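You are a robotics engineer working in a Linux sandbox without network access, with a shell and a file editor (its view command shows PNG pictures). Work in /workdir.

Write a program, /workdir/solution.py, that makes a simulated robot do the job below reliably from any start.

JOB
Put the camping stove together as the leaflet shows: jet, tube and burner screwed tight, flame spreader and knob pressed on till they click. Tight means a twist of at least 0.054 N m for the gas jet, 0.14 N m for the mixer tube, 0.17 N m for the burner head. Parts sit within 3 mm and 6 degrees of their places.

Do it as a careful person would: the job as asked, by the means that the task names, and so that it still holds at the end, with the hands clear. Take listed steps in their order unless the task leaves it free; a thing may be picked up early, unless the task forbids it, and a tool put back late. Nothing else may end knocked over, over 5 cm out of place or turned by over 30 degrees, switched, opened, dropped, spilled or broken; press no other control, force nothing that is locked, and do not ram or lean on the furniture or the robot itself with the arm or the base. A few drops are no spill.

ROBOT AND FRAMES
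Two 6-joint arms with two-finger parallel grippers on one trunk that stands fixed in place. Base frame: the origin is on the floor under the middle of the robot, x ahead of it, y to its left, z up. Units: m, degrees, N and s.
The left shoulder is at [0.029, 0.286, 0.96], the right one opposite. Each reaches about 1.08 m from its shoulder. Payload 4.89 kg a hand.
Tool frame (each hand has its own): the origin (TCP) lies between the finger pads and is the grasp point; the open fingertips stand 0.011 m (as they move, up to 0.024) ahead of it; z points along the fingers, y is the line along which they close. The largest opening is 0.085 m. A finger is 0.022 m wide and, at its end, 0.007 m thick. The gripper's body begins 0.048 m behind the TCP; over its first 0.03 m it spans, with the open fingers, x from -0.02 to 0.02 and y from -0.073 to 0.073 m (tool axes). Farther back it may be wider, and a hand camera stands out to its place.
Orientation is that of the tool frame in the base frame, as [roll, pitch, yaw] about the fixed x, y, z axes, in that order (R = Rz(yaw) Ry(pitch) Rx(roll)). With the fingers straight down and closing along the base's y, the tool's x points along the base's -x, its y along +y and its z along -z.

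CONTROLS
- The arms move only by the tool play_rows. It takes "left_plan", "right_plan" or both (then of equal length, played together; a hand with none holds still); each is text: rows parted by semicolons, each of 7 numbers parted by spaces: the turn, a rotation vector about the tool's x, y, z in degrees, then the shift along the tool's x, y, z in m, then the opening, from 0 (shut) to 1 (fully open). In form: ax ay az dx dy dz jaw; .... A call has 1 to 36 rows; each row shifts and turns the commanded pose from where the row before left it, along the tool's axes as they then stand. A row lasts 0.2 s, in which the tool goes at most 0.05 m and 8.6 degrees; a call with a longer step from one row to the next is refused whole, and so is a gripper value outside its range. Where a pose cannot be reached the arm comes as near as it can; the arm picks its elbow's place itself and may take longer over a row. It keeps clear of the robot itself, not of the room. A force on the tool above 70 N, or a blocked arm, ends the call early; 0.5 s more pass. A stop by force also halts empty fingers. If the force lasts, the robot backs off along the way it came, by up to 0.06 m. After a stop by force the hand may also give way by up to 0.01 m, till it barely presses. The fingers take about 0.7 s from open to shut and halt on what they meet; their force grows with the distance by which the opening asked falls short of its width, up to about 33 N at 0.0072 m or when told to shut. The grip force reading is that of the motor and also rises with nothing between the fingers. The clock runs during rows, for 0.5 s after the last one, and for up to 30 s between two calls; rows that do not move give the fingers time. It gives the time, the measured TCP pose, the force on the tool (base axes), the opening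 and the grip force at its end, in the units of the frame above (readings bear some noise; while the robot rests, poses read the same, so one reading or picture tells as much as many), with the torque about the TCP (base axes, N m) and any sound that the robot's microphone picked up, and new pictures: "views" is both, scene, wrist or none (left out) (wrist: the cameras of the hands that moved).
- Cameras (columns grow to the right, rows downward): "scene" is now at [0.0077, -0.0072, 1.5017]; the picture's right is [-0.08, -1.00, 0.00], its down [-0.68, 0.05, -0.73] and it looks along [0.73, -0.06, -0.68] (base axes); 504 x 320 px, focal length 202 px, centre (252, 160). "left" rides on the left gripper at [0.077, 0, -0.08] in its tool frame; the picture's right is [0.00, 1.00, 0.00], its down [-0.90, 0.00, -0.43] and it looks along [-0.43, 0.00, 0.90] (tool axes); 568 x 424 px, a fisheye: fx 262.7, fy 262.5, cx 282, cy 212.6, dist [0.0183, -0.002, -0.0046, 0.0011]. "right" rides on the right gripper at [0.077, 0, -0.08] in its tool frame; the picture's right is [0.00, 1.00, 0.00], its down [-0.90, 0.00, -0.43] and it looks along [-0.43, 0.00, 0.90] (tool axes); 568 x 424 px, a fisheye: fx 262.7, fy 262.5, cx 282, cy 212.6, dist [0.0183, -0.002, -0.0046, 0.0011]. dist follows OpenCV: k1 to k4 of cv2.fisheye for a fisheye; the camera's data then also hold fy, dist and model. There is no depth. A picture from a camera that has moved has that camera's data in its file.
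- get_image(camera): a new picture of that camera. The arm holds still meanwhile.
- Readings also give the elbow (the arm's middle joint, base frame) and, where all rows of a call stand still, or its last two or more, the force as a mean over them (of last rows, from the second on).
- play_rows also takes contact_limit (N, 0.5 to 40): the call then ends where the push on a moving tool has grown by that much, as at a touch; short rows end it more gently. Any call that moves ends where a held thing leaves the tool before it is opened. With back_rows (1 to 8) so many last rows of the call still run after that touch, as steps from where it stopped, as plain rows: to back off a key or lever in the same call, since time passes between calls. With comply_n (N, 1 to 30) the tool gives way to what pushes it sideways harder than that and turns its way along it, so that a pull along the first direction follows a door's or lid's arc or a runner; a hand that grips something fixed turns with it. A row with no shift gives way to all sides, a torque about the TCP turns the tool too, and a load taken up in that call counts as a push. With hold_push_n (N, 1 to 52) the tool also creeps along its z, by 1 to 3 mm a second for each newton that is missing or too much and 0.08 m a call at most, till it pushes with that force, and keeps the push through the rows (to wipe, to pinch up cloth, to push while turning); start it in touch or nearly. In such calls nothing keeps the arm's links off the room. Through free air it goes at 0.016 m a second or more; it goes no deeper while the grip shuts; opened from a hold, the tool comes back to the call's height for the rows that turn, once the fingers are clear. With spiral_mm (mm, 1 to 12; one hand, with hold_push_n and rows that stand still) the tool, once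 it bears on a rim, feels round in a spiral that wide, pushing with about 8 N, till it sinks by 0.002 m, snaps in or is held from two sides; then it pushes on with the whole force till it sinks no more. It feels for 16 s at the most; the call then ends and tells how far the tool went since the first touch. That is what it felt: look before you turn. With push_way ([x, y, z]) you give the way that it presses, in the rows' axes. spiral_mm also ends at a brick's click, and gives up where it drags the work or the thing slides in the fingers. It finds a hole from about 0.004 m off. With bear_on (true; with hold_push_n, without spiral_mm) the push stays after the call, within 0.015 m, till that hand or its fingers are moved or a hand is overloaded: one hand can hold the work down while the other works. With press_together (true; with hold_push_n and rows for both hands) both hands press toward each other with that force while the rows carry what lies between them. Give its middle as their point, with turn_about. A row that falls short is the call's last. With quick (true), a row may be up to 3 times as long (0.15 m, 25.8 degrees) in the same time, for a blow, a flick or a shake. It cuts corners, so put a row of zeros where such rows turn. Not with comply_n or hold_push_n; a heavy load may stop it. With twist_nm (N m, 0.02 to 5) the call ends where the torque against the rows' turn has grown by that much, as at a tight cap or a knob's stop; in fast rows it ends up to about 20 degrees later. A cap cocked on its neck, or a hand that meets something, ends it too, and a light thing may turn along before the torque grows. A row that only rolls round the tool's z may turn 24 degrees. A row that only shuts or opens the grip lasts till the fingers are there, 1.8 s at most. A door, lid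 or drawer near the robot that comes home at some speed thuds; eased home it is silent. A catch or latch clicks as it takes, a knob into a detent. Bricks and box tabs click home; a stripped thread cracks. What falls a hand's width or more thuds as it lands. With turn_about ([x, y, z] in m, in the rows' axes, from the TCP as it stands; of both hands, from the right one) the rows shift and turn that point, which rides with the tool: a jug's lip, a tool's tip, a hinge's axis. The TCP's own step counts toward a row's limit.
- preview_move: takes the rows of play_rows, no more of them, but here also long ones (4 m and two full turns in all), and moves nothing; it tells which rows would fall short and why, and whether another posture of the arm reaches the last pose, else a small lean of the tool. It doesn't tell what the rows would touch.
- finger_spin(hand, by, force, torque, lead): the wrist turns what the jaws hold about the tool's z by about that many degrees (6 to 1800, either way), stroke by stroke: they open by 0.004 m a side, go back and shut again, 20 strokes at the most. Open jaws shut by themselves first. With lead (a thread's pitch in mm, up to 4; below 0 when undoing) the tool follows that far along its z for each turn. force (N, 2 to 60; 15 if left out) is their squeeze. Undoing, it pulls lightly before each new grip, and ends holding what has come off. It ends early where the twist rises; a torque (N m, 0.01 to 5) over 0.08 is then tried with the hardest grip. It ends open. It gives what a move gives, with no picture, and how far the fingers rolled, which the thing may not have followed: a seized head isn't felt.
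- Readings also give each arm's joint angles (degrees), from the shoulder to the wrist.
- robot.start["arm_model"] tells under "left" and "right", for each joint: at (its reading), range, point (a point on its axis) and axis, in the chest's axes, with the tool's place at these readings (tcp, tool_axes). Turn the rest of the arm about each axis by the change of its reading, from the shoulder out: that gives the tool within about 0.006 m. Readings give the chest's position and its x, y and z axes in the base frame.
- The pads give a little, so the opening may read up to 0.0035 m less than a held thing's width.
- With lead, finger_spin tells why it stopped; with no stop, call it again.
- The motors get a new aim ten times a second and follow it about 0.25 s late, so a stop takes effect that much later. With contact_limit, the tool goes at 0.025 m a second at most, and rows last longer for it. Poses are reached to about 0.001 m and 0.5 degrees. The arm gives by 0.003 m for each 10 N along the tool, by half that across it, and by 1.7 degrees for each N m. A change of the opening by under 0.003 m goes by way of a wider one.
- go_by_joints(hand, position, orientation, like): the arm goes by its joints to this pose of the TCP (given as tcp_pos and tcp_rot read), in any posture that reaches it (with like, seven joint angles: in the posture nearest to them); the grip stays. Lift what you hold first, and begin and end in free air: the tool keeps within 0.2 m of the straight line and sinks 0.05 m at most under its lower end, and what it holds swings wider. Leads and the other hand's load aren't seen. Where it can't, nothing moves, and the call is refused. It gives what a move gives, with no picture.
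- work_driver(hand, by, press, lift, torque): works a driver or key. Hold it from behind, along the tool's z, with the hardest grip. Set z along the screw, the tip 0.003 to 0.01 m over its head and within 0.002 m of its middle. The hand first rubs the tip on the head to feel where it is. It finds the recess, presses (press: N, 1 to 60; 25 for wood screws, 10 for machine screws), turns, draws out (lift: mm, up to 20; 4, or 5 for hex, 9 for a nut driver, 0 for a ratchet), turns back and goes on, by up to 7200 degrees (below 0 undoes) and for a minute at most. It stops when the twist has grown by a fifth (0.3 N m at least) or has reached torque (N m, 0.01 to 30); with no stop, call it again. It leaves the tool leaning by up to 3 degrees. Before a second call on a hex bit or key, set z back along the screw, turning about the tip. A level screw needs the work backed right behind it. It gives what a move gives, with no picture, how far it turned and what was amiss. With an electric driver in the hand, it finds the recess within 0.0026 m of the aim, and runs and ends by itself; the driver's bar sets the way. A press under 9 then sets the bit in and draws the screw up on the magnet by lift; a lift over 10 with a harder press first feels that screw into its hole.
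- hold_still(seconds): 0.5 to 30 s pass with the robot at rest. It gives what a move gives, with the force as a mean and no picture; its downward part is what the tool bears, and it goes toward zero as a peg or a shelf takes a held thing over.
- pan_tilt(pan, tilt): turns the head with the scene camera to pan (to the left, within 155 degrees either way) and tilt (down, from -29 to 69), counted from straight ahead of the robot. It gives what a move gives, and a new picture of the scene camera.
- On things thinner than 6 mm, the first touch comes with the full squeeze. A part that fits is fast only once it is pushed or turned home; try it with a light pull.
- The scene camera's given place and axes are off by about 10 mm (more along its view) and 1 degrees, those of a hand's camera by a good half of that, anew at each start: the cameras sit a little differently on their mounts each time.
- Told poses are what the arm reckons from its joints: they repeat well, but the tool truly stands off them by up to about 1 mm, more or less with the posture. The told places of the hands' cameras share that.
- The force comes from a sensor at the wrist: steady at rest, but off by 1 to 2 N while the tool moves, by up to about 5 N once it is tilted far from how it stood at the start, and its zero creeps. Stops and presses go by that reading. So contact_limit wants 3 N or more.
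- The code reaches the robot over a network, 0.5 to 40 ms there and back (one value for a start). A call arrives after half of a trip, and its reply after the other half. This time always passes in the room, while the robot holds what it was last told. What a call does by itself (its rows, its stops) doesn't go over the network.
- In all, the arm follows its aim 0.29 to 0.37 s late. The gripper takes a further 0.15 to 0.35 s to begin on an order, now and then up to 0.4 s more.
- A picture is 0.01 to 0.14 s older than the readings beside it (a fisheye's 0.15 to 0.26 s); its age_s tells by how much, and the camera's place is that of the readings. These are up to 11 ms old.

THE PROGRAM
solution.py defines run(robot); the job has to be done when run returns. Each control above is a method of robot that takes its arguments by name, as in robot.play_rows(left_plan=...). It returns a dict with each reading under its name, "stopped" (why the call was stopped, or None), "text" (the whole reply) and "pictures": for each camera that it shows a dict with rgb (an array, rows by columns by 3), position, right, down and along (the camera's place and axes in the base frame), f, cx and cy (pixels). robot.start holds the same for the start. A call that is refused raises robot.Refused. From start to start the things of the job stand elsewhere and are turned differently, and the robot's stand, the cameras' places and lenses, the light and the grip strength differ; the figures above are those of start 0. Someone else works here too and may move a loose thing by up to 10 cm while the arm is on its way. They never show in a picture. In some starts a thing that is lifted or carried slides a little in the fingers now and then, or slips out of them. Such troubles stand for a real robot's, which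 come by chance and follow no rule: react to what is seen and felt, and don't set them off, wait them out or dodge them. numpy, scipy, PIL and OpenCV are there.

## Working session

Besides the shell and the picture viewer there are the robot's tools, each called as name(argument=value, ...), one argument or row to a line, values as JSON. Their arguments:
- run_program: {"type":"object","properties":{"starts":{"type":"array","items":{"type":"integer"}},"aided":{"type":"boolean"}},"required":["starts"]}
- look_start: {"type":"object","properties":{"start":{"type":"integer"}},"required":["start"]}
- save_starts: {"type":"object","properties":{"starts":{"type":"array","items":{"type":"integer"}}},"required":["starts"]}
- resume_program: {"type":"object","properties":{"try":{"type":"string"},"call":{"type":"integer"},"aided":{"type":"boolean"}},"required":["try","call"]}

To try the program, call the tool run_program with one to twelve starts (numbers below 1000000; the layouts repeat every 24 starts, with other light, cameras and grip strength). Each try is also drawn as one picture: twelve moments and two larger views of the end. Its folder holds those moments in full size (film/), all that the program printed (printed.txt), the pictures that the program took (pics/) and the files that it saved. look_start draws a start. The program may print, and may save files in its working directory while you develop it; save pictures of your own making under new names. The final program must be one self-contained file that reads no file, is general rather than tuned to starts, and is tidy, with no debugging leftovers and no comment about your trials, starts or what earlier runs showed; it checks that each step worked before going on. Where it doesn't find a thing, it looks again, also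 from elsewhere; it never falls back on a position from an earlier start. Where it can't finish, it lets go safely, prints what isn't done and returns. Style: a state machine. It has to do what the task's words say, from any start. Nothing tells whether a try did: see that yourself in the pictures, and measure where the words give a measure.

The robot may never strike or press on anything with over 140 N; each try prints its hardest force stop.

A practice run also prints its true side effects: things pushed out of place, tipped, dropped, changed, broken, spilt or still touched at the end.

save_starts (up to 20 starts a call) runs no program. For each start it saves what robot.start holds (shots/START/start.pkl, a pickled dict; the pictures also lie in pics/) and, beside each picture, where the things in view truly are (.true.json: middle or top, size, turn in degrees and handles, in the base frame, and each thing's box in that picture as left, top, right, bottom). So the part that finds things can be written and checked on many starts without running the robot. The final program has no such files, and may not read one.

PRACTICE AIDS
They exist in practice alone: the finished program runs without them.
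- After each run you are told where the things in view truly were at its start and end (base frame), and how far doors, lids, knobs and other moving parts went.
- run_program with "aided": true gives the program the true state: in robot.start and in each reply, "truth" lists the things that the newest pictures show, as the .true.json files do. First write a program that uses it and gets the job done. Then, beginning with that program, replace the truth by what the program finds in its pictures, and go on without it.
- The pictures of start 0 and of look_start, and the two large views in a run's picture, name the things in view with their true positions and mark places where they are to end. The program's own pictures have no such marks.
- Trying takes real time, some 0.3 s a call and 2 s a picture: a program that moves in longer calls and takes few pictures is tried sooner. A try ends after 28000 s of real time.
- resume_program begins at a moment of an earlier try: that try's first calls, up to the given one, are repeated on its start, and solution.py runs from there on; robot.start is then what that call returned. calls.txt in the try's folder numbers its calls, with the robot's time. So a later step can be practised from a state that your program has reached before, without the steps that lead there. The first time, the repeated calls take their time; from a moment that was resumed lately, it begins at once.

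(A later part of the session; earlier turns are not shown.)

```bash
cd /workdir; cat dev/kit.py; cat dev/motion.py; cat dev/debug.py; cat dev/ex.sh dev/rec.py
```

```text
# ---------------------------------------------------------------- the gripper and the kit (drawn in mm)

FULL_OPENING = 0.0852


def finger_reach(width):
    """How far the fingertips stand ahead of the TCP at this opening."""
    return np.sqrt(0.05715 ** 2 - (width / 2 - 0.0053) ** 2) - 0.0324


@cache
def gripper_pieces(opening):
    """Two fingers and their two linkages, at an opening in mm."""
    half, tip = opening / 2, finger_reach(opening * MM) / MM
    finger = [(half, tip), (half + 7, tip), (half + 13, tip - 8), (half + 13, tip - 38), (half, tip - 38)]
    links = [(half - 2, tip - 34), (half + 32, tip - 42), (half + 32, tip - 58), (55, -80), (0, -80), (0, -60)]
    flat = np.array([[0, 0, 1], [1, 0, 0], [0, 1, 0]])
    return [Shape(Slab(np.multiply(outline, (side, 1)), -thick, thick, turn=flat))
            for outline, thick in ((finger, 11), (links, 19.5)) for side in (1, -1)]


WRIST = Shape(rod(39, -190, -100), Slab(box(-31, 31, -37, 37), -100, -79),
              Slab(box(30, 100, -18, 18), -125, -84), Slab(box(-55, -30, -25, 25), -123, -83))
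OPEN_FINGERS = Wire([(np.multiply(a, (1, side, 1)), np.multiply(b, (1, side, 1))) for side in (1, -1) for a, b in [
    ((11, 40, 7.8), (11, 48, 7.8)), ((11, 44.1, 6), (11, 44.1, -22)), ((11, 49.1, 6), (11, 49.1, 1)),
    ((-11, 42.9, 5), (-11, 42.9, -22)), ((7, 42.6, 10.6), (-7, 42.6, 10.6))]], 0.5)

BOARD_THICKNESS, BOARD_HALF, MAT_HALF = 0.011, np.array([0.13, 0.25]), np.array([0.126, 0.246])
MAT_CORNERS = lifted(np.array(box(-1, 1, -1, 1)) * MAT_HALF / MM, 0)
MAT = Wire(zip(MAT_CORNERS, np.roll(MAT_CORNERS, -1, axis=0)), 4)
PEGS = Shape(ring(2.6, 7.1, 0, 11.2, at=(0, 205, 0)), rod(6.9, 0, 8.2, at=(0, 130, 0)),
             rod(6.9, 0, 8.2, at=(-75, -110, 0)), ring(2.7, 8.1, 0, 11.2, at=(-75, -175, 0)))
HOLDER_PLACES = np.array([(45, -110, 0), (45, -162, 0), (45, -214, 0)])
HOLDERS = Shape(*[Slab(box(-9.8, 9.8, -5.8, 5.8), 0, 17.3, box(-6.6, 6.6, -2, 2), at=at) for at in HOLDER_PLACES])
LEAFLET = Shape(Slab([(-3, 0), (193, 0), (193, 265), (170, 265), (-3, 6)], -220, 220, turn=spin(90, 'x')))
BASE = Shape(
    Spun([(0, 0), (24.9, 0), (24.9, 14.7), (9.6, 15), (9.6, 29), (7.2, 31.5), (7.2, 37.6), (3.1, 37.6), (3.1, 28),
          (0, 28)]),
    *[Slab(box(15, 75.7, -8.6, 8.6), 3.3, 9.8, turn=spin(a)) for a in (0, 120, 240)],
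    *[Slab(box(48.2, 67.8, -5.7, 5.7), 9, 30.7, box(51.6, 64.4, -1.6, 1.6), turn=spin(a)) for a in (0, 120, 240)],
    rod(4.7, 20, 72, at=(0, 0, 10), turn=spin(-90, 'y')), Slab(box(-87.1, -68.8, -9, 9), 2, 18),
    rod(4.1, 5, 30, at=(-78, 0, 10), turn=spin(90, 'x')), rod(2.6, 17, 34, at=(-78, 0, 0)))


class Part(Shape):
    """A part of the stove, standing on the origin.

    The pads take it at `width` less `squeeze`, between the heights of `band`. `usual` is the score that a good
    picture of it earns, and `lying` the tilt at which it rests on its side.
    """

    def __init__(self, name, material, solid, width, band, usual, lying=90, squeeze=7.5):
        super().__init__(solid)
        self.name, self.material, self.usual, self.lying = name, material, usual, lying
        self.round = isinstance(solid, Spun)
        self.width, self.band, self.squeeze = width * MM, np.array(band) * MM, squeeze * MM
        self.outline = solid.outlines[0] * MM
        self.radius, self.height = self.outline.max(axis=0)
        self.middle = self.height / 2 * UP
        self.span = np.linalg.norm(self.outline - (0, self.height / 2), axis=1).max()

    def drop(self, axes):
        """How far the lowest point lies under the middle, for these directions of the axis."""
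        r, z = self.outline.T
        return np.max(np.hypot(axes[..., :1], axes[..., 1:2]) * r - axes[..., 2:] * (z - self.height / 2), axis=-1)

    def posed(self, middle, axis):
        return Thing(self, middle - self.height / 2 * axis, axes_along(axis))


DISH = Part('priming dish', 'brass',
            Spun([(10.35, 0.3), (23.9, 0.8), (24.1, 8.6), (21.85, 8.6), (22.1, 1.6), (10.35, 1.9)]),
            width=48, band=(1.5, 8.6), usual=0.75, lying=75)
WICK = Part('wick ring', 'white', ring(10.4, 18.2, 0, 9), width=36.6, band=(1.5, 9), usual=0.72, squeeze=5)
JET = Part('gas jet', 'brass',
           Spun([(0, 0.5), (2.8, 0.5), (2.8, 6), (6.4, 6), (6.4, 15), (3.6, 16.5), (3, 18), (0, 18.5)]),
           width=12.6, band=(7, 15.5), usual=0.5)
TUBE = Part('mixer tube', 'steel',
            Spun([(7.8, 0), (14, 0), (14, 2.8), (10.85, 2.8), (10.9, 30.6), (7.9, 34.5), (7.3, 45.7), (4.85, 45.7),
                  (4.85, 29), (7.8, 25)]),
            width=22, band=(16, 30), usual=0.37, lying=96)
COLLAR = Part('air collar', 'red', Spun([(11.25, 0.4), (14.5, 0), (14.5, 13), (11.25, 12.6)]),
              width=29.6, band=(3, 13), usual=0.78)
GUARD = Part('wind guard', 'black',
             Spun([(8.4, 0.4), (16, 0.6), (23, 3.3), (28.7, 7.7), (28.7, 17.2), (27.3, 17.4), (27.3, 9), (21.5, 4.6),
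                   (15, 2.1), (8.4, 1.1)]),
             width=57.2, band=(7.7, 17.2), usual=0.69, lying=65)
BURNER = Part('burner head', 'brass',
              Spun([(7, 0), (12, 0), (12.3, 7), (18.4, 15), (18.3, 29.3), (2.9, 28.6), (2.9, 20), (7, 12)]),
              width=37, band=(17, 29), usual=0.58)
SPREADER = Part('flame spreader', 'steel',
                Spun([(0, 0), (2.6, 0), (2.6, 9), (5.5, 9), (5.5, 11.7), (15, 11.7), (15, 19.5), (0, 22)]),
                width=30, band=(11.7, 19.5), usual=0.45)
KNOB = Part('valve knob', 'blue', Spun([(3, 1), (12.5, 1), (12.7, 15), (7, 17.2), (0, 17.7), (0, 11), (3, 11)]),
            width=25.4, band=(5, 15), usual=0.6)
PLATE = Slab([(-6, 0), (6, 0), (6, 77), (8, 83), (34, 99), (34, 108), (-10, 108), (-10, 25.5), (-6, 23)], -1.5, 1.5,
             turn=spin(90, 'x'))
SUPPORT = Part('pot support', 'steel', PLATE, width=3, band=(80, 106), usual=0.35)
FALLEN_SUPPORT = Part('pot support', 'steel', PLATE, width=16, band=(15, 65), usual=0.5)


@dataclass(frozen=True)
class Step:
    """One step of the leaflet. Heights are those of the part's foot over the base's, in mm."""

    part: Part
    seat: float         # where it ends
    loose: float        # where it rests before it is screwed or pressed home
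    stuck: float        # the lowest that it gets while it is off its place
    rim: float          # the highest that it may touch
    usual: float        # the score that a good picture of it earns there
    twist: float = 0    # N m to tighten it with, well over what is asked
    clicks: bool = False
    out: float = 0      # mm from the post ...
    way: float = 0      # ... in this direction

    def place(self, height):
        """The part in the base's frame."""
        return Thing(self.part, (self.out * heading(self.way) + height * UP) * MM, spin(self.way + 180))


THREAD_TURN = 1080
STEPS = (
    Step(DISH, 15.3, 15.3, stuck=24, rim=38, usual=0.6),
    Step(WICK, 17.5, 23.5, stuck=29, rim=38, usual=0.52),
    Step(JET, 32, 34, stuck=37.6, rim=38, usual=0.26, twist=0.11),
    Step(TUBE, 30, 33, stuck=40, rim=51, usual=0.29, twist=0.23),
    Step(COLLAR, 33, 33, stuck=42, rim=77, usual=0.45),
    Step(GUARD, 62.5, 63.5, stuck=72, rim=80, usual=0.62),
    Step(BURNER, 64.3, 67, stuck=73, rim=78, usual=0.58, twist=0.28),
    Step(SPREADER, 85, 86, stuck=92, rim=95, usual=0.5, clicks=True),
    Step(KNOB, 23, 24, stuck=32, rim=35, usual=0.55, clicks=True, out=78, way=180),
    *(Step(SUPPORT, 11, 11, stuck=26, rim=36, usual=0.32, out=58, way=way) for way in (0, 120, 240)))


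@cache
def stove_shape(steps):
    """The base with these steps done. Parts that keep some play lend no edges."""
    solids = {step: step.part.solids[0].placed(step.place(step.seat)) for step in steps}
    return Shape(*BASE.solids, *(solids[step] for step in steps if step.twist),
                 covers=[solids[step] for step in steps if not step.twist])


# ---------------------------------------------------------------- arms

def within_a_row(a, b, step):
    return np.linalg.norm(turn_of(a.R.T @ b.R)) < 8.3 and np.linalg.norm(b.p - a.p) < step


class Arm:
    """One arm: what it can reach, its moves in the base frame, and its camera."""

    UPPER_AND_FOREARM, WRIST_LINK, WRIST_TO_TCP, WRIST_OFFSET = 0.8168, 0.1002, 0.2419, 0.134
    MOST_ROLL = 173

    def __init__(self, robot, name):
        self.robot, self.name, self.mount = robot, name, Mount()
        self.sign = 1 if name == 'left' else -1
        self.shoulder = np.add(robot.start['chest position'], robot.start['arm_model'][name]['point'][0])
        self.home = self.posed(np.array([0.47, 0.39 * self.sign, 1.0]), -UP, 0)
        self.reply = robot.start
        self.clicked = False        # whether a click was heard since the last part was picked
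        self.offset = np.zeros(3)   # from where the arm reckons its tool to where it is
        self.opening, self.aim = FULL_OPENING, self.pose()

    def read(self, what):
        return np.array(self.reply[f'{self.name}_{what}'])

    def listen(self, reply):
        self.clicked |= any('heard' in line and 'snap' in line for line in reply['text'].split('\n'))
        return reply

    def pose(self):
        R = Rotation.from_euler('xyz', self.read('tcp_rot'), degrees=True).as_matrix()
        return pose(self.read('tcp_pos') + self.offset, R)

    def wrist(self, p, z):
        """The wrist's middle, the heading of the plane in which the arm folds, and the way of the link between."""
        middle = p - self.WRIST_TO_TCP * z
        out = middle - self.shoulder
        aside = np.arcsin(np.minimum(self.WRIST_OFFSET / np.hypot(out[..., 0], out[..., 1]), 1))
        plane = bearing(out) + self.sign * np.degrees(aside)
        return middle, plane, unit(np.cross(z, heading(plane + 90)))

    def wrist_joints(self, at):
        """The three joints of the wrist; the last is at the forearm's end."""
        middle, plane, link = self.wrist(at.p, at.axis)
        knee = middle - self.WRIST_LINK * link
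        return np.array([middle, knee, knee + self.sign * self.WRIST_OFFSET * heading(plane + 90)])

    def slack(self, at):
        """How much farther the arm could stretch at a pose."""
        middle, plane, link = self.wrist(at.p, at.axis)
        out = middle - self.WRIST_LINK * link - self.shoulder
        return self.UPPER_AND_FOREARM - np.hypot(dot(out, heading(plane)), out[..., 2])

    def roll(self, at):
        link = self.wrist(at.p, at.axis)[2]
        return np.degrees(np.arctan2(dot(at.R[..., 1], link), -dot(at.R[..., 0], link)))

    def posed(self, p, z, roll):
        """The pose with the TCP at p, the fingers along z and the wrist at this roll."""
        link, angle = self.wrist(p, z)[2], np.radians(roll)[..., None]
        x = -np.cos(angle) * link - np.sin(angle) * np.cross(z, link)
        z = np.broadcast_to(z, x.shape)
        return pose(np.broadcast_to(p, x.shape), np.stack([x, np.cross(z, x), z], axis=-1))

    def between(self, start, end, share):
        return self.posed(start.p + (end.p - start.p) * share, unit(start.axis + (end.axis - start.axis) * share),
                          self.roll(start) + (self.roll(end) - self.roll(start)) * share)

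    def line(self, start, end, step):
        """Poses from start to end that are no more than a row apart."""
        turn = abs(self.roll(end) - self.roll(start)) + angle_between(start.axis, end.axis)
        count = max(int(np.linalg.norm(end.p - start.p) / step + turn / 12), 1)
        while True:
            poses = [self.between(start, end, k / count) for k in range(count + 1)]
            if all(within_a_row(a, b, 1.2 * step) for a, b in zip(poses, poses[1:])):
                return poses[1:]
            count += 1

    def follow(self, poses, rest=1, opening=None, **options):
        """Steps through close poses, perhaps opening on the way; tells whether a touch or a twist stopped it."""
        rows = []
        for count, at in enumerate([*poses, *[None] * rest]):
            self.opening = opening if opening and count >= len(poses) // 3 else self.opening
            step = self.aim.see(at or self.aim)
            jaw = np.clip(self.opening / FULL_OPENING, 0, 1)
            rows.append(' '.join(f'{value:.6f}' for value in (*turn_of(step.R), *step.p, jaw)))
            self.aim = at or self.aim
        for first in range(0, len(rows), 36):
            plan = {self.name + '_plan': ';'.join(rows[first:first + 36])}
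            self.reply = self.listen(self.robot.play_rows(**plan, **options))
            remarks = [words for words in ('out of reach', 'leant on') if words in self.reply['text']]
            stopped = self.reply['stopped'] or ', '.join(remarks)
            if stopped:
                self.aim = self.pose()
                if 'as was asked' not in stopped and 'amount asked' not in stopped:
                    raise Trouble(f'{self.name} arm: {stopped}')
                return True
        if np.linalg.norm(self.pose().p - self.aim.p) > 0.002:
            self.aim = self.pose()
        return False

    def move(self, goal, step=0.035, **options):
        return self.follow(self.line(self.aim, goal, step), **options)

    def settle(self, goal, point=np.zeros(3)):
        """Goes to a pose, and mends the aim till a point of the tool is just over its place."""
        self.move(goal, step=0.008, rest=2)
        for _ in range(3):
            miss = goal.world(point) - self.pose().world(point)
            if np.linalg.norm(miss[:2]) < 0.3 * MM:
                break
            self.follow([self.aim.moved(0.8 * miss)], rest=2)

    def feel(self, goal, force=5):
        """Creeps to a pose, or till it touches something."""
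        self.move(goal, step=0.004, rest=0, contact_limit=force)

    def swing(self, degrees, centre, rest=0, **options):
        """Carries the tool clockwise round an upright line."""
        count = int(abs(degrees) / 8.4) + 1
        poses = [self.aim.moved(turn=-UP * degrees * (k + 1) / count, about=centre) for k in range(count)]
        return self.follow(poses, rest, **options)

    def pushing(self, force):
        """The options that keep up a push straight down."""
        return dict(hold_push_n=force, push_way=list(-UP @ self.aim.R))

    def twist(self, centre):
        """The torque on the tool about an upright line, against a clockwise turn."""
        return (self.read('wrist_torque') + np.cross(self.pose().p - centre, self.read('wrist_force')))[2]

    def grip(self, opening):
        self.opening = opening
        self.follow([])

    def holds(self, part):
        return self.opening + 1.2 * MM < self.read('width') < part.width + 3 * MM

    def release(self, opening, pressed):
        """Eases off a push, and opens."""
        self.follow([self.aim.moved(pressed * UP)], rest=0)
        self.grip(opening)
        self.aim = self.pose()

    def look(self):
        picture = self.listen(self.robot.get_image(camera=self.name))['pictures'][self.name]
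        return View(picture, self.pose().p, float(self.read('width')), self.mount)

    def look_round(self, rolls):
        views = []
        for roll in rolls:
            turn = roll - self.roll(self.aim)
            count = int(abs(turn) / 22) + 1
            self.follow([self.aim.moved(turn=self.aim.axis * turn * (k + 1) / count) for k in range(count)], rest=3)
            views.append(self.look())
        return views


def first_sight(views, arms):
    """Finds the board, and by it how the cameras sit and how far each arm is off; gives the bench."""
    board = find_board(views)
    if not board:
        raise Trouble('the board is not to be seen')
    leeway = {board: [0.03, 0.03, 1e-4, FIXED, FIXED, 0.1], **{arm.mount: [0.012] * 6 for arm in arms}}
    adjust(leeway, [(view, board, False) for view in views], (30, 20, 12, 8, 5, 3))
    for view in views:
        view.unmask()
    own = {arm: [view for view in views if view.mount is arm.mount] for arm in arms}
    mats = {arm: calibrate(own[arm], board) for arm in arms}
    yaw = np.mean([bearing(mat.R[:, 0]) for mat in mats.values()])
    board = Thing(MAT, np.mean([mat.p for mat in mats.values()], axis=0), spin(yaw))
    for arm in arms:
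        arm.offset = board.p - mats[arm].p
        for hand in (arm.aim, *(view.hand for view in own[arm])):
            hand.p = hand.p + arm.offset
    return Bench(board, find_leaflet(views, board))


import pickle, time, traceback, os, resource
np.set_printoptions(precision=2, suppress=True, linewidth=220)
LOG=open('log.txt','w')
def log(*a):
    print(*a,file=LOG,flush=True)
KNOWN=('time_s','left_','right_','chest','head pan','left joints','right joints','stopped')
TRUTH={}; ALLSUP=[]; REC=[]; NOW={'state':'','job':None,'n':0,'pics':0}
def note(r):
    for t in r.get('truth') or []:
        if t['name']=='pot support':
            ALLSUP.append(t)
            j=NOW['job']
            if j and j.bench and len(j.bench.done)<len(STEPS) and (m:=(j.arm.pose().carry(j.held) if j.held else j.bench.loose.get(j.step))):
                if t is not min((x for x in r['truth'] if x['name']=='pot support'),key=lambda x:np.linalg.norm(x['centre']-m.middle)): continue
        TRUTH[t['name']]=t
class Spy:
    def __init__(s,robot):
        s.r=robot; s.start=robot.start; s.Refused=robot.Refused; note(robot.start)
    def __getattr__(s,name):
        def f(**kw):
            try: r=getattr(s.r,name)(**kw)
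            except s.Refused as e: log('REFUSED',name,e,kw); raise
            NOW['n']+=1; note(r); NOW['last']=r
            h='left' if 'left_plan' in kw or kw.get('hand')=='left' else 'right' if 'right_plan' in kw or kw.get('hand')=='right' else None
            if h and name!='preview_move':
                o=' '.join(f'{k[:4]}={v:.3g}' for k,v in kw.items() if not k.endswith('plan') and k!='push_way')
                ex=' | '.join(l for l in r['text'].split('\n') if not l.startswith(KNOWN+('hardest','stops so')))
                j=lambda k:','.join(str(v) for v in r[h+'_'+k])
                log(f"  #{NOW['n']} {h[0].upper()} {r['time_s']} n{kw[h+'_plan'].count(';')+1} {o} p={j('tcp_pos')} r={j('tcp_rot')} F={j('wrist_force')} Tz={r[h+'_wrist_torque'][2]} w={r[h+'_width']}",(r['stopped'] or '').replace('the force on the tool changed by as much as was asked','TOUCH').split(';')[0][:110],ex[:200])
            return r
        return f
def pr(t): return t and (t.p.copy(),t.R.copy())
def _state(name):
    f=getattr(Job,name)
    def g(s):
        NOW.update(state=name,job=s); t0=time.process_time()
        log(f"@{name} #{NOW['n']} {s.step.part.name if s.bench and len(s.bench.done)<len(STEPS) else ''} {s.arm.name}")
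        try: return f(s)
        except s.troubles as e: log('TROUBLE',name,e); raise
        finally:
            if time.process_time()-t0>8: log(f'  cpu {time.process_time()-t0:.0f}')
    g.__name__=name; setattr(Job,name,g)
for _n in 'begin survey choose inspect pick set_down insert check screw press recover finish'.split(): _state(_n)
def _after(owner,name,tell):
    f=owner[name] if isinstance(owner,dict) else getattr(owner,name)
    def g(*a,**k):
        r=f(*a,**k)
        try: tell(r,*a,**k)
        except Exception: log(traceback.format_exc())
        return r
    owner.__setitem__(name,g) if isinstance(owner,dict) else setattr(owner,name,g)
def tilt(t): return round(float(angle_between(t.axis,UP)))
def _look(v,arm):
    j=NOW['job']; b=j.bench; c=dict(NOW['last']['pictures'][arm.name]); c['png']=cv2.imencode('.png',c.pop('rgb'),[cv2.IMWRITE_PNG_COMPRESSION,1])[1]
    REC.append(dict(n=NOW['n'],state=NOW['state'],hand=arm.name,pic=c,tcp=v.hand.p.copy(),width=v.width,mount=pr(arm.mount),grey=arm.mount.grey,truth=NOW['last'].get('truth'),held=pr(j.held),
        step=b and len(b.done),board=b and pr(b.board),stove=b and pr(b.stove),loose=b and {STEPS.index(k):pr(t) for k,t in b.loose.items()},nsteps=len(STEPS),leaflet=b and pr(b.fixtures[0])))
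    with open('views.pkl','ab') as f: pickle.dump(REC.pop(),f)
_after(Arm,'look',_look)
def _plan(m,s,arms,roughly=False):
    log('  plan'+' rough'*roughly, m and f"{m.arm.name} c{m.cost:.1f} tilt {180-tilt(m.pick.at)}/{180-tilt(m.put.at)} roll {m.arm.roll(m.pick.at):.0f}/{m.arm.roll(m.put.at):.0f} open {m.pick.opening*1000:.0f}/{m.put.opening*1000:.0f} held {m.pick.at.see(m.pick.thing).p*1000} to {m.socket.way if m.socket else ('down',m.put.thing.p*1000,tilt(m.put.thing))}")
_after(Job,'plan',_plan)
def _refit(r,b,step,views,doubt):
    t=b.loose[step]; log('  refit',r,t.middle*1000,'tilt',tilt(t),'score %.2f'%(score(t,views,b.board)/t.shape.usual),'sh %.2f'%fitted(t,views,[1e-5]*6,(2,))[1],TRUTH.get(t.shape.name) and (TRUTH[t.shape.name]['centre'],TRUTH[t.shape.name]['tilt']))
_after(Bench,'refit',_refit)
_after(Bench,'refit_stove',lambda r,b,views,reach=0:log('  stove',b.stove.p*1000,'yaw %.1f'%bearing(b.stove.R[:,0]),'share %.2f'%fitted(b.stove,views,[1e-5]*6,(2,))[1],TRUTH.get('stove base') and (TRUTH['stove base']['centre'],TRUTH['stove base']['yaw'])))
_after(Bench,'find_parts',lambda r,b,views,st:log('  found',b.board.p*1000,' '.join(f'{k.part.name[-4:]}{np.int32(t.middle*1000)}t{tilt(t)}' for k,t in b.loose.items() if k.part.round)))
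_after(Bench,'find_supports',lambda r,b,views:log('  supports',' '.join(f'{np.int32(t.middle*1000)}t{tilt(t)}y{bearing(t.R[:,0]):.0f}' for k,t in b.loose.items()),sorted({(*t['centre'],t['tilt']) for t in ALLSUP[-12:]})))
_after(Bench,'still_there',lambda r,b,t,v:log('  still',r,'%.2f'%(score(t,[v],b.board)/t.shape.usual),'shown %.2f'%v.shows(t.skin(3*MM)).mean()))
_after(Bench,'is_seated',lambda r,b,step,h,v,d:log('  seated',r,TRUTH.get(step.part.name) and [TRUTH[step.part.name][k] for k in('centre','tilt','foot_top_z')]))
_after(globals(),'in_hand',lambda r,h,v:r is h or log('  SLID',(r.p-h.p)*1000,turn_of(r.R@h.R.T),'now',v[-1].hand.carry(r).world(np.array([0,0,0]) +(r.shape.middle if r.shape.round else [.012,0,.054]))*1000,tilt(v[-1].hand.carry(r)),TRUTH.get(r.shape.name) and [TRUTH[r.shape.name][k] for k in('centre','tilt')]))
_after(Job,'lower',lambda r,s,put,rise,offset=0,aimed=0:log('  LOWER',s.held.shape.name,'offset',offset*1000,'miss',(s.arm.pose().carry(s.held).p-put.thing.p)*1000,'push',r,'aimed %.1f'%(aimed*1000)))
_after(globals(),'plan_strokes',lambda r,*a:log('  strokes',r and (r[0].name,180-tilt(r[1].at),round(float(r[0].roll(r[1].at))),r[2],r[1].opening)))
def run(robot):
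    t0=time.time()
    try: Job(Spy(robot)).run()
    except Exception: log(traceback.format_exc()); raise
    finally: log('END',NOW['n'],'calls',round(time.time()-t0),'s real',round(time.process_time()),'cpu',resource.getrusage(0).ru_maxrss//1024,'MB')
# usage: ex.sh RUN START FROMCALL TOCALL  -> log without the routine moves
awk -v a=$3 -v b=$4 '{ if (match($0,/#[0-9]+/)) n=substr($0,RSTART+1,RLENGTH-1)+0 } n>=a && n<=b' /workdir/runs/0$1_start$2/log.txt | grep -E -v '^  #' | cut -c1-190
from lib import *
def records(run,s):
    out=[]
    with open(f'/workdir/runs/{run:03d}_start{s}/views.pkl','rb') as f:
        while True:
            try: out.append(pickle.load(f))
            except EOFError: break
    last={r['hand']:r for r in out if r['board']}
    for r in out:
        r['run']=(run,s)
        if not r['board'] and r['hand'] in last: r['mount'],r['grey']=last[r['hand']]['mount'],last[r['hand']]['grey']
    return out
def view(r):
    m=Mount(); m.p,m.R=r['mount']; m.grey=r['grey']; c=dict(r['pic']); c['rgb']=cv2.imdecode(c['png'],1)
    v=View(c,r['tcp'],r['width'],m); v.truth={t['name']:t for t in r['truth'] or []}; v.r=r; return v
def groups(R,*states):
    G=[]
    for r in R:
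        if G and G[-1][-1]['state']==r['state'] and G[-1][-1]['step']==r['step'] and (r['state']=='survey' and len(G[-1])<12 or r['n']-G[-1][-1]['n']<=3 and len(G[-1])<3): G[-1].append(r)
        else: G.append([r])
    return [g for g in G if not states or g[0]['state'] in states]
def bench_at(r):
    b=Bench(Thing(MAT,*r['board']),Thing(LEAFLET,*r['leaflet'])); b.done=STEPS[:r['step']]
    b.stove=r['stove'] and Thing(stove_shape(b.done),*r['stove']); b.loose={STEPS[k]:Thing(STEPS[k].part,*t) for k,t in r['loose'].items()}; return b
def held_of(r): return r['held'] and Thing(STEPS[r['step']].part,*r['held'])
def true_stove(V):
    for v in V:
        t=v.truth.get('stove base')
        if t: return np.array(t['centre'][:2])+.006*heading(t['yaw']+90)[:2],t['yaw']+90
RUNS=[(19,19)]+[(20,s) for s in(0,1,3,7,11,16)]
EXTRA=[]
def fallen(s,run=22):
    R=records(run,s); G={}
    for r in R: G.setdefault(r['state'],[]).append(r)
    T=[eval(l) for l in open(f'/workdir/runs/{run:03d}_start{s}/log.txt') if l.startswith('{')]
    return G,T
```

```bash
cd /workdir; cat dev/see.py
```

```text
# ---------------------------------------------------------------- finding things

BENCH_HEIGHT = 0.75
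BENCH_X, BENCH_Y = (0.48, 1.2), (-0.6, 0.6)


def bench_grid(cell, z):
    x, y = np.meshgrid(np.arange(*BENCH_X, cell), np.arange(*BENCH_Y, cell), indexing='ij')
    return np.stack([x, y, np.full_like(x, z)], axis=-1)


def view_weights(views, grid):
    """Each view's share in the points of a grid; the nearest views count most."""
    weights = np.float32([view.shows(grid) / np.linalg.norm(grid - view.eye, axis=-1) ** 2 for view in views])
    return weights / (weights.sum(axis=0) + 1e-6)


def warmth_from_above(views, grid):
    return sum(weight * warmth(view.tone(view.project(grid))) for weight, view in zip(view_weights(views, grid), views))


def best_match(image, grid, pattern):
    """Where on the bench a pattern, given as a function of x and y, fits a top view best."""
    window = np.moveaxis(np.mgrid[-64:65, -64:65], 0, -1) * (grid[1, 0, 0] - grid[0, 0, 0])
    best = -np.inf, None, None
    for yaw in np.arange(-40, 41, 1.5):
        kernel = pattern(*np.moveaxis(window @ spin(yaw)[:2, :2], -1, 0))
        kernel = (kernel > 0) / np.sum(kernel > 0) - (kernel < 0) / np.sum(kernel < 0)
        score = cv2.filter2D(image, -1, np.float32(kernel))
        if score.max() > best[0]:
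            best = score.max(), grid[np.unravel_index(score.argmax(), score.shape)], spin(yaw)
    return best


def find_board(views):
    """The kit's board: a grey rectangle with wood all round it."""
    def pattern(x, y):
        outside = np.maximum(np.abs(x) - MAT_HALF[0], np.abs(y) - MAT_HALF[1])
        return outside * (np.abs(outside) < 0.03)

    grid = bench_grid(0.005, BENCH_HEIGHT)
    score, p, R = best_match(warmth_from_above(views, grid), grid, pattern)
    return Thing(MAT, p, R) if score > 0.15 else None


def find_leaflet(views, board):
    """The foot of the leaflet: white paper behind a strip of wood."""
    def pattern(x, y):
        return np.where((x > 0) & (np.abs(y) < 0.21), 1, -1) * (np.abs(x) < 0.014) * (np.abs(y) < 0.24)

    grid = bench_grid(0.004, board.p[2] - BOARD_THICKNESS)
    paper = ramp(warmth_from_above(views, grid), 0.5, 0.3) * (board.local(grid)[..., 0] > 0.13)
    _, p, R = best_match(paper, grid, pattern)
    return Thing(LEAFLET, p, R)


def calibrate(views, board):
    """Finds where one camera truly sits on its hand; gives the board as that hand sees it."""
    mount, fingers = views[0].mount, Thing(OPEN_FINGERS)
    mat = Thing(MAT, board.p, board.R)
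    spots = mat.world(lifted(np.mgrid[-0.11:0.11:0.02, -0.23:0.23:0.02].reshape(2, -1).T, 0))
    greys = np.vstack([view.tone(view.project(spots))[view.shows(spots)] for view in views])
    mount.grey = mount.grey * np.median(greys, axis=0)
    level = [0.002, 0.002, 0.005, 0.002, 0.002, 0.003]
    sights = [(view, mat, False) for view in views] + [(view, fingers, True) for view in views]
    adjust({mount: [0.005] * 6, mat: level}, sights, (4, 3, 2))
    pegs, base = Thing(PEGS, mat.p, mat.R), Thing(BASE, mat.world(np.array([0.005, 0, 0])), mat.R)
    sights += [(view, thing, False) for view in views for thing in (pegs, base)]
    adjust({mount: [0.005] * 6, mat: level, pegs: level, base: level}, sights, (3, 2, 2))
    return mat


def likeness(material, view, tone, grid, board):
    """How much a view's colours at a grid of points look like a material and unlike what lies behind, from 0 to 1."""
    red, blue = np.log(tone[..., 0] / tone[..., 1]), np.log(tone[..., 2] / tone[..., 1])
    light = np.log(tone.mean(axis=-1))
    if material == 'brass':
        return ramp(-blue - 0.5 * red, 0.35, 0.6) * ramp(red, 0.8, 0.6)
    if material == 'red':
        return ramp(red + 0.3 * blue, 0.3, 0.7)
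    if material == 'blue':
        return ramp(blue - red, 0.3, 0.8)
    if material == 'black':
        return ramp(light, -0.55, -1.0) * ramp(np.abs(red - blue), 0.7, 0.4)
    plain = ramp(red - blue, 0.52, 0.3) * ramp(red - blue, -0.15, -0.05)
    rays = grid - view.eye
    behind = view.eye + rays * (board.p[2] - view.eye[2]) / np.minimum(rays[..., 2:], -MM)
    on_mat = np.all(np.abs(board.local(behind)[..., :2]) < MAT_HALF + 2 * MM, axis=-1)
    if material == 'white':
        return plain * np.where(on_mat, ramp(red - blue, 0.03, 0.1), 1) * ramp(light, -0.35, 0.1)
    blur = 2 * MM / np.linalg.norm(grid[1, 0] - grid[0, 0])
    busy = cv2.GaussianBlur(np.abs(light - cv2.GaussianBlur(light, (0, 0), blur)), (0, 0), blur)
    busy = cv2.erode(cv2.dilate(busy, disc(round(blur))), disc(round(2.4 * blur)))
    unlike_mat = np.maximum(ramp(red - blue, 0.03, 0.1), ramp(busy, 0.02, 0.05))
    return plain * np.where(on_mat, unlike_mat, 1) * ramp(light, -1.2, -0.8)


class Window:
    """A square of cells that faces an eye. Its features: edge direction (two channels) and likeness."""

    def __init__(self, eye, centre, cell, size):
        self.eye, self.centre, self.cell, self.size = eye, centre, cell, size
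        self.axes, self.distance = axes_along(unit(centre - eye)), np.linalg.norm(centre - eye)

    def cells(self, points):
        q = (points - self.eye) @ self.axes
        return q[..., :2] / q[..., 2:] * self.distance / self.cell + self.size / 2

    def read(self, view, material, board):
        steps = (np.arange(2 * self.size) + 0.5 - self.size) * self.cell / 2
        grid = self.centre + steps[:, None, None] * self.axes[:, 0] + steps[:, None] * self.axes[:, 1]
        tone = view.tone(view.project(grid))
        edges = grain(tone, self.cell / 2 * view.focal[0] / self.distance)
        features = np.dstack([edges, likeness(material, view, tone, grid, board)]) * view.shows(grid)[..., None]
        return cv2.resize(np.float32(features), (self.size,) * 2, interpolation=cv2.INTER_AREA)

    def draw(self, thing):
        """What `read` should give for a thing, weighted so that their product is a score."""
        def splat(points, weights=None):
            return np.histogram2d(*self.cells(points).T, 2 * self.size, [(0, self.size)] * 2, weights=weights)[0]

        points, tangents = thing.shape.edges(thing.local(self.eye), self.cell / 2)
        run = self.cells(thing.world(points + tangents * self.cell / 2)) - self.cells(thing.world(points))
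        twice = (run @ (1, 1j)) ** 2 / (np.linalg.norm(run, axis=1) + 1e-9)
        edges = np.dstack([splat(thing.world(points), part) for part in (twice.real, twice.imag)])
        edges = cv2.GaussianBlur(edges, (0, 0), 1.3)
        inside = np.float32(splat(thing.skin(round(self.cell / 2, 4))) > 0)
        inside = cv2.morphologyEx(inside, cv2.MORPH_CLOSE, np.ones((3, 3)))
        around = cv2.dilate(inside, disc(6)) - inside
        colour = inside - around * inside.sum() / around.sum()
        features = np.dstack([edges / np.linalg.norm(edges), 0.6 * colour / np.linalg.norm(colour)])
        return cv2.resize(np.float32(features), (self.size,) * 2, interpolation=cv2.INTER_AREA) / 8


CELLS_TO_RIM, PATTERN_SIZE = 11, 28
DIRECTIONS = np.array([spin(turn) @ spin(tilt, 'y') @ UP for tilt in range(0, 181, 9)
                       for turn in np.linspace(0, 360, int(40 * np.sin(np.radians(tilt))) + 1, endpoint=False)])


@cache
def patterns(part):
    """How a part looks with its axis along each of the DIRECTIONS, in a window's axes."""
    window = Window(-0.2 * UP, np.zeros(3), part.span / CELLS_TO_RIM, PATTERN_SIZE)
    drawn, result = {}, []
    for axis in DIRECTIONS:
        tilt, turn = round(np.degrees(np.arccos(axis[2]))), bearing(axis)
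        if tilt not in drawn:
            drawn[tilt] = window.draw(part.posed(np.zeros(3), window.axes @ spin(tilt, 'y') @ UP))
        turning = cv2.getRotationMatrix2D((PATTERN_SIZE / 2 - 0.5,) * 2, turn, 1)
        turned = cv2.warpAffine(drawn[tilt], turning, (PATTERN_SIZE,) * 2)
        result.append((turned @ spin(2 * turn).T).ravel())
    return np.float32(result)


def best_views(views, point, count):
    """The nearest views that show the space round a point."""
    cloud = point + 0.015 * DIRECTIONS[::20]
    return sorted((view for view in views if view.shows(cloud).mean() > 0.6),
                  key=lambda view: np.linalg.norm(view.eye - point) / view.shows(cloud).mean())[:count]


def search(part, views, spot, radius, board):
    """Likely poses of a part near a spot, with its lowest point at that height or up to a board's thickness lower."""
    cell = part.span / CELLS_TO_RIM
    table, drop = spot[2] - BOARD_THICKNESS, part.drop(DIRECTIONS)
    sideways = np.arange(-radius, radius, cell)
    heights = np.arange(drop.min() - MM, drop.max() + 0.015, max(cell, 0.0015))
    middles = np.stack(np.meshgrid(spot[0] + sideways, spot[1] + sideways, table + heights), axis=-1).reshape(-1, 3)
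    total = np.zeros((len(DIRECTIONS), len(middles)), np.float32)
    for view in views:
        shifts = 2 * int((radius + 0.008) / cell) + 1
        window = Window(view.eye, middles.mean(axis=0), cell, PATTERN_SIZE + shifts - 1)
        features = window.read(view, part.material, board)
        patches = np.lib.stride_tricks.sliding_window_view(features, (PATTERN_SIZE, PATTERN_SIZE, 3))
        nearest = np.argmax(DIRECTIONS @ window.axes @ DIRECTIONS.T, axis=1)
        scores = patterns(part)[nearest] @ patches.reshape(shifts ** 2, -1).T
        corners = np.int32(np.round(window.cells(middles) - PATTERN_SIZE / 2))
        total += scores[:, np.clip(corners, 0, shifts - 1) @ (shifts, 1)]
    total *= np.abs(middles[:, 2] - drop[:, None] - table - 0.0065) < 0.0085
    best, found = total.max(axis=1), []
    while len(found) < 6:
        k = best.argmax()
        found.append((best[k] / len(views), part.posed(middles[total[k].argmax()], DIRECTIONS[k])))
        best[DIRECTIONS @ DIRECTIONS[k] > 0.85] = -1
    return found


def score(thing, views, board):
    """How well the pictures bear out a thing's place."""
    windows = [Window(view.eye, thing.middle, thing.shape.span / CELLS_TO_RIM / 1.5, 42) for view in views]
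    return np.mean([np.sum(window.read(view, thing.shape.material, board) * window.draw(thing)) / 1.5
                    for window, view in zip(windows, views)])


def clashes(thing, other):
    """Whether a part can't be there, because another thing is."""
    if other.shape.material == thing.shape.material and JET not in (thing.shape, other.shape):
        if np.linalg.norm(thing.middle - other.middle) < max(thing.shape.radius, other.shape.radius):
            return True
    return other.shape.holds(other.local(thing.skin(2 * MM))).mean() > 0.12


class TopView:
    """The table round the board as some views show it."""

    CELL = 0.002

    def __init__(self, views, board):
        self.views, self.board = views, board
        self.grid = board.p + np.moveaxis(np.mgrid[-0.28:0.24:self.CELL, -0.48:0.48:self.CELL, 0:1:1], 0, -1)[:, :, 0]
        tones = [view.tone(view.project(self.grid)) for view in views]
        self.layers = list(zip(views, tones, view_weights(views, self.grid)))
        wood = np.uint8(sum(weight * warmth(tone) for _, tone, weight in self.layers) > 0.45)
        wood[np.all(np.abs(board.local(self.grid)[..., :2]) < MAT_HALF + 0.006, axis=-1)] = 1
        pieces = cv2.connectedComponents(cv2.morphologyEx(wood, cv2.MORPH_OPEN, np.ones((7, 7))))[1]
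        outline = cv2.convexHull(cv2.findNonZero(np.uint8(pieces == pieces[tuple(self.cells(board.p))])))
        seen_twice = sum(weight > 0 for _, _, weight in self.layers) > 1
        self.table = cv2.fillConvexPoly(np.zeros_like(wood), outline, 1) * seen_twice

    def cells(self, points):
        cells = np.int32((points[..., :2] - self.grid[0, 0, :2]) / self.CELL + 0.5)
        return np.clip(cells, 0, np.subtract(self.grid.shape[:2], 1))

    def candidates(self, part, others):
        """Spots where the colours suggest a part."""
        like = sum(weight * likeness(part.material, view, tone, self.grid, self.board)
                   for view, tone, weight in self.layers)
        taken = np.zeros_like(self.table)
        for other in others:
            taken[tuple(self.cells(other.skin(4 * MM if other.shape is LEAFLET else 2 * MM)).T)] = 1
        free = self.table * (1 - cv2.dilate(cv2.morphologyEx(taken, cv2.MORPH_CLOSE, np.ones((7, 7))), np.ones((3, 3))))
        inner, outer = (cv2.GaussianBlur(like * free, (0, 0), size * part.radius / self.CELL) for size in (0.7, 1.6))
        peaks, spots = (inner - outer) * free, []
        while len(spots) < 10 and peaks.max() > 0.03:
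            spots.append(self.grid[np.unravel_index(peaks.argmax(), peaks.shape)])
            peaks[np.linalg.norm(self.grid - spots[-1], axis=-1) < 0.012 + part.radius] = 0
        return spots


def ground(board, points):
    """The height of the board or the table under points."""
    on_board = np.all(np.abs(board.local(points)[..., :2]) < BOARD_HALF, axis=-1)
    return board.p[2] - BOARD_THICKNESS * ~on_board


def resting(part, spot, tilt=0, way=0):
    axis = spin(way) @ spin(tilt, 'y') @ UP
    return part.posed(spot + part.drop(axis) * UP, axis)


def refine(thing, views, board):
    """Fits a guess to the pictures, freely and as it would rest on level ground; gives the best after its score."""
    part = thing.shape
    fits = [(0, *fitted(thing, views, [0.003] * 3 + [0.15] * 3, (3, 2, 2)))]
    for tilt, bonus in ((0, 0.025), (part.lying, 0.015), (180, 0.005)):
        if abs(angle_between(thing.axis, UP) - tilt) < 30:
            level = resting(part, np.append(thing.middle[:2], ground(board, thing.middle)), tilt, bearing(thing.axis))
            fits.append((bonus, *fitted(level, views, [0.003, 0.003, 0.0007, FIXED, FIXED, 0.15], (4, 3, 2, 2))))
    return best_of([(score(fit, views, board) + bonus + 0.4 * (share - 0.35), fit) for bonus, fit, share in fits])


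def polish(fit, views, board):
    """Tries the neighbours of a tilted part's fit, till none is better."""
    while fit[1] and abs(fit[1].axis[2]) < 0.999:
        value, thing = fit
        starts = [thing.moved(shift=way * 2 * MM) for way in (*thing.R.T, *-thing.R.T)]
        starts += [thing.moved(turn=way * 7, about=thing.middle) for way in (*thing.R.T[:2], *-thing.R.T[:2])]
        fit = best_of([fit] + [refine(start, views, board) for start in starts])
        if fit[0] < value + 0.01:
            break
    return fit


def guesses(part, spots, views, board, others):
    """Fitted places for a part near these (spot, radius) pairs, after their scores."""
    rough = []
    for spot, radius in spots:
        seen = best_views(views, spot, 6)
        if len(seen) > 1:
            found = [(value, thing, seen) for value, thing in search(part, seen, spot, radius, board)]
            rough += [(value, thing, seen) for value, thing, _ in found
                      if value > 0.75 * found[0][0] and not any(clashes(thing, other) for other in others)]
    least = 0.6 * max([0.2] + [value for value, _, _ in rough])
    rough.sort(key=lambda guess: -guess[0])
    return [refine(thing, seen, board) for value, thing, seen in rough[:16] if value > least]


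def laid_flat(thing, spot, way):
    """A fallen support on level ground, with the same face up and its head this way from the spot."""
    R = spin(way) @ spin(90, 'y') @ spin(np.copysign(90, thing.R[2, 1]))
    return Thing(FALLEN_SUPPORT, spot + SUPPORT.width / 2 * UP - R @ SUPPORT.middle, R)


def refine_fallen(thing, views, board):
    """Fits a fallen support to the pictures, as flat on the ground if it nearly is; gives it after its score."""
    free, share = fitted(thing, views, [0.003] * 3 + [0.1] * 3, (4, 3, 3, 2, 2, 2))
    flat = laid_flat(free, np.append(free.middle[:2], ground(board, free.middle)), bearing(free.axis))
    points = free.skin(4 * MM)
    if np.abs(points - flat.skin(4 * MM)).max() < 3 * MM:
        return share + 0.02, fitted(flat, views, [0.003, 0.003, FIXED, FIXED, FIXED, 0.05], (2, 2))[0]
    return share - 0.2 * np.any(points[:, 2] < ground(board, points) - 4 * MM), free


def fallen_supports(views, board, spot, reach):
    """Places of supports that lie within reach (x, y) of a spot, flat or propped up, after their scores."""
    cell, rise, margin, levels = 2 * MM, 3 * MM, 32, 22
    size = np.int32(2 * np.array(reach) / cell)
    corner = np.append(spot[:2] - reach, board.p[2] - BOARD_THICKNESS + rise / 2)
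    cells = np.mgrid[-margin:size[0] + margin, -margin:size[1] + margin, 0:1]
    grid = corner + np.moveaxis(cells, 0, -1)[:, :, 0] * cell
    layers = []     # for each height and each way that an edge may run, how clearly the pictures have one
    for level in (grid + k * rise * UP for k in range(levels)):
        edges = sum(weight[..., None] * grain(view.tone(view.project(level)))
                    for weight, view in zip(view_weights(views, level), views))
        edges = cv2.GaussianBlur(np.float32(edges), (0, 0), 0.9)
        layers.append([np.minimum(edges @ np.float32(heading(2 * way)[:2]), 0.25) for way in range(0, 180, 15)])
    outline = [(p, b - a) for a, b in PLATE.sides for p in along(a, b, 7)]
    rim, runs = (np.insert(np.vstack(rows), 1, 0, axis=1) for rows in zip(*outline))
    best, which, tried = np.zeros(size), np.zeros(size, int), []
    for yaw, pitch, roll in product(range(0, 360, 5), range(74, 107, 8), (65, 90, 115, 245, 270, 295)):
        R = spin(yaw) @ spin(pitch, 'y') @ spin(roll)
        points = (rim * MM - SUPPORT.middle) @ R.T
        drop = -points[:, 2].min()
        marks = np.column_stack([(points[:, 2] + drop) / rise, bearing(runs @ R.T) / 15, points[:, :2] / cell + margin])
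        for lowest in range(9) if drop < MM else (0, 4):
            total = sum(layers[min(lowest + k, levels - 1)][way % 12][i:i + size[0], j:j + size[1]]
                        for k, way, i, j in marks.round().astype(int)) / len(rim)
            better = total > best
            best[better], which[better] = total[better], len(tried)
            tried.append((lowest * rise + drop, R))
    found = []
    while len(found) < 20 and best.max() > 0:
        i, j = np.unravel_index(best.argmax(), size)
        height, R = tried[which[i, j]]
        thing = Thing(FALLEN_SUPPORT, corner + (i * cell, j * cell, height) - R @ SUPPORT.middle, R)
        if seen := best_views(views, thing.middle, 6):
            share, thing = refine_fallen(thing, seen, board)
            found.append((share + 3 * (best.max() - 0.2), thing))
        best[max(i - 3, 0):i + 4, max(j - 3, 0):j + 4] = 0
    return found


def standing(thing, views):
    """Fits a support to the pictures in a holder or a slot, where it may lean; gives it after its share of edges."""
    starts = [thing.moved(turn=(x, y, 0)) for x, y in product((-2.2, 0, 2.2), repeat=2)]
    fits = [fitted(start, views, [0.5 * MM] * 3 + [0.02, 0.02, 0.04], (8, 5, 3, 2, 2)) for start in starts]
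    return best_of([(share, fit) for fit, share in fits])


def in_hand(held, views):
    """Where a part sits between the pads: as it was taken, unless the pictures show that it has slid."""
    if held.shape is SUPPORT:
        return held
    down = -UP @ views[-1].hand.R
    starts = [held.moved(way * 3 * MM) for way in (0, down, 2 * down, 3 * down, *np.outer((1, -1), (1, 0, 0)))]
    starts += [held.moved(turn=(0, turn, 0), about=held.middle) for turn in (-20, -10, 10, 20)]
    fits = [fitted(start, views, [MM, 0.3 * MM, MM, 0.005, 0.08, 0.005], (3, 2, 2), held=True) for start in starts]
    share, seen = best_of([(share + 0.08 * (k == 0), thing) for k, (thing, share) in enumerate(fits)])
    if share < 0.2:
        raise Trouble(f'the {held.shape.name} sits askew in the hand')
    slipped = np.linalg.norm(seen.p - held.p) > 2 * MM or angle_between(seen.axis, held.axis) > 4
    return seen if slipped or held.shape is FALLEN_SUPPORT else held


class Bench:
    """What is known of the table: the board with its fixtures, the stove so far, and where each step's part lies."""

    SEARCH_ORDER = (COLLAR, KNOB, GUARD, WICK), (DISH, BURNER), (SPREADER, TUBE), (JET,)

    def __init__(self, board, leaflet):
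        self.board, self.stove, self.done = board, None, ()
        self.mishaps = []   # poses of the tool at which this step went wrong
        self.refuted = []   # places where this step's part was looked for in vain
        self.fixtures = [leaflet, board.carry(Thing(PEGS)), board.carry(Thing(HOLDERS))]
        self.holders = [board.carry(Thing(SUPPORT, place * MM)) for place in HOLDER_PLACES]
        self.loose = dict(zip(STEPS[-3:], self.holders))

    def things(self, but=None):
        return [*self.fixtures, self.stove, *(thing for step, thing in self.loose.items() if step is not but)]

    def terrain(self, but=None):
        return Terrain(self.board, self.things(but), self.mishaps)

    def mark_done(self, step):
        self.done += (step,)
        self.stove = self.stove.carry(Thing(stove_shape(self.done)))
        self.loose.pop(step)
        self.mishaps, self.refuted = [], []

    def find_stove(self, views):
        """Looks all over the board for the base: a dark star."""
        def pattern(x, y):
            return np.where(BASE.holds(np.dstack([x, y, np.full_like(x, 6 * MM)])), 1, -1) * (np.hypot(x, y) < 0.09)

        grid = bench_grid(0.002, self.board.p[2] + 0.01)
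        light = sum(weight * view.tone(view.project(grid)).mean(axis=-1)
                    for weight, view in zip(view_weights(views, grid), views))
        _, p, R = best_match(ramp(light, 0.9, 0.5) * (ground(self.board, grid) == self.board.p[2]), grid, pattern)
        self.stove = Thing(stove_shape(self.done), np.append(p[:2], self.board.p[2]), R)
        self.refit_stove(best_views(views, self.stove.p + 0.02 * UP, 6), reach=0.016)

    def refit_stove(self, views, reach=0.01):
        near = slid(self.stove.moved((self.board.p - self.stove.p) * UP), views, reach, 9)
        stove, share = fitted(near, views, [0.003, 0.003, 0.0004, FIXED, FIXED, 0.05], (3, 2, 2))
        if share < 0.19:
            raise Trouble('the stove is not where it was')
        self.stove = stove

    def under(self, thing):
        """The spot at which to search for a thing."""
        return np.append(thing.middle[:2], max(thing.skin(2 * MM)[:, 2].min() + 0.004, self.board.p[2]))

    def refit(self, step, views, doubt):
        """Finds a part's place exactly, in close views; tells whether it is there. With each doubt, less will do."""
        thing = self.loose[step]
        if thing.shape is SUPPORT:
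            value, seen = standing(thing, views)
        elif thing.shape is FALLEN_SUPPORT:
            near = [thing] + [guess for _, guess in fallen_supports(views, self.board, thing.middle, (0.016, 0.016))]
            value, seen = best_of([refine_fallen(guess, views, self.board) for guess in near])
        else:
            near = guesses(step.part, [(self.under(thing), 0.012)], views, self.board, self.things(step))
            value, seen = polish(best_of(near), views, self.board)
        if value < max(0.54 - 0.05 * doubt, 0.4) * thing.shape.usual:
            self.refuted.append(thing.middle)
            return False
        either_way_up = step.part in (WICK, COLLAR)
        self.loose[step] = step.part.posed(seen.middle, -seen.axis) if either_way_up and seen.axis[2] < 0 else seen
        return True

    def still_there(self, thing, view):
        """Whether a last picture bears out a part's place, as far as it shows it."""
        if not thing.shape.round or view.shows(thing.skin(3 * MM)).mean() < 0.5:
            return True
        return score(thing, [view], self.board) > 0.45 * thing.shape.usual

    def is_placed(self, step):
        """Whether a part that was looked for as loose is on its place."""
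        thing = self.stove.see(self.loose[step])
        off = min(np.linalg.norm(thing.middle - step.place(height).middle) for height in (step.seat, step.loose))
        tilt = angle_between(thing.axis, np.sign(thing.axis[2]) * UP if step.part in (WICK, COLLAR) else UP)
        if step.part is SUPPORT:
            return tilt < 6 and off < 5 * MM and thing.R[:, 0] @ heading(step.way) < 0
        return tilt < 6 and off < 2.5 * MM

    def is_seated(self, step, place, views, doubt):
        """Whether close views show a part at this place on the stove. With each doubt, less will do."""
        least = max(0.64 - 0.04 * doubt, 0.45) * step.usual
        if step.part is SUPPORT:
            return standing(place, views)[0] > max(least, standing(place.moved(6 * MM * UP), views)[0])
        covers = [solid.placed(place.see(self.stove)) for solid in self.stove.shape.bulk]
        goal = Thing(Shape(*step.part.solids, covers=covers), place.p, place.R)
        fits = [fitted(goal.moved(rise * MM * UP), views, [0.7 * MM, 0.7 * MM, MM, 0.03, 0.03, 0.02], (3, 2, 2))
                for rise in ((0,) if step.part is JET else (0, 4, 8))]
        seen = best_of([(share + 0.02 * (k == 0), thing) for k, (thing, share) in enumerate(fits)])[1]
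        return (np.linalg.norm(seen.p - goal.p) < 2.7 * MM and angle_between(seen.axis, UP) < 5
                and score(Thing(step.part, seen.p, seen.R), views, self.board) > least)

    def spots_on_stove(self, part):
        """Spots for a part that has fallen on the stove or against it."""
        skin, spots = self.stove.skin(4 * MM), []
        for spot in self.stove.world(lifted(np.mgrid[-4:5, -4:5].reshape(2, -1).T * 0.022, 0)):
            near = skin[np.linalg.norm((skin - spot)[:, :2], axis=1) < part.radius + 0.012]
            if len(near):
                spots += [np.append(spot[:2], z) for z in np.arange(spot[2], near[:, 2].max() + 0.013, 0.015)]
        return spots

    def misgiving(self, thing):
        return 0.08 * sum(np.linalg.norm(thing.middle - place) < 0.01 for place in self.refuted)

    def find_supports(self, views):
        """Looks for the supports that are still loose: in the holders and the slots, and then all over the table."""
        steps, found = STEPS[len(self.done):], []
        for stand in self.holders + [self.stove.carry(step.place(step.seat)) for step in steps]:
            seen = best_views(views, stand.middle, 6)
            value, thing = best_of([standing(thing, seen) for thing in (stand, stand.moved(turn=180 * UP)) if seen])
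            if value > 0.19:
                found.append((value + 0.1, thing))
        if len(found) < len(steps) or self.refuted:
            found += fallen_supports(views, self.board, self.board.p, (0.24, 0.44))
        things = []
        for value, thing in sorted(found, key=lambda guess: self.misgiving(guess[1]) - guess[0]):
            apart = all(np.linalg.norm(thing.middle - other.middle) > 0.015 for other in things)
            if value > 0.12 and apart and len(things) < len(steps):
                things.append(thing)
        slot = self.stove.carry(steps[0].place(steps[0].seat))
        self.loose = dict(zip(steps, sorted(things, key=lambda thing: np.linalg.norm(thing.middle - slot.middle))))

    def find_parts(self, views, strayed):
        """Looks all over the table for the loose round parts; for that of the step `strayed` also on the stove."""
        top, before = TopView(views, self.board), self.loose
        self.loose = {step: thing for step, thing in before.items() if not step.part.round}
        for group in self.SEARCH_ORDER:
            found, others = [], self.things()
            for step in STEPS:
                if step.part in group and step not in self.done:
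                    spots = top.candidates(step.part, others) + ([self.under(before[step])] if step in before else [])
                    spots += self.spots_on_stove(step.part) if step is strayed else []
                    bowls = [other for other in others if step.part is JET and other.shape in (DISH, GUARD)]
                    spots = [(spot, 0.012) for spot in spots] + [(self.under(bowl), 0.02) for bowl in bowls]
                    for value, thing in guesses(step.part, spots, views, self.board, others):
                        found.append((value / step.part.usual - self.misgiving(thing), step, thing))
            for value, step, thing in sorted(found, key=lambda guess: -guess[0]):
                taken = step in self.loose or any(clashes(thing, other) for other in self.things())
                if value > 0.35 and not taken:
                    self.loose[step] = thing
```

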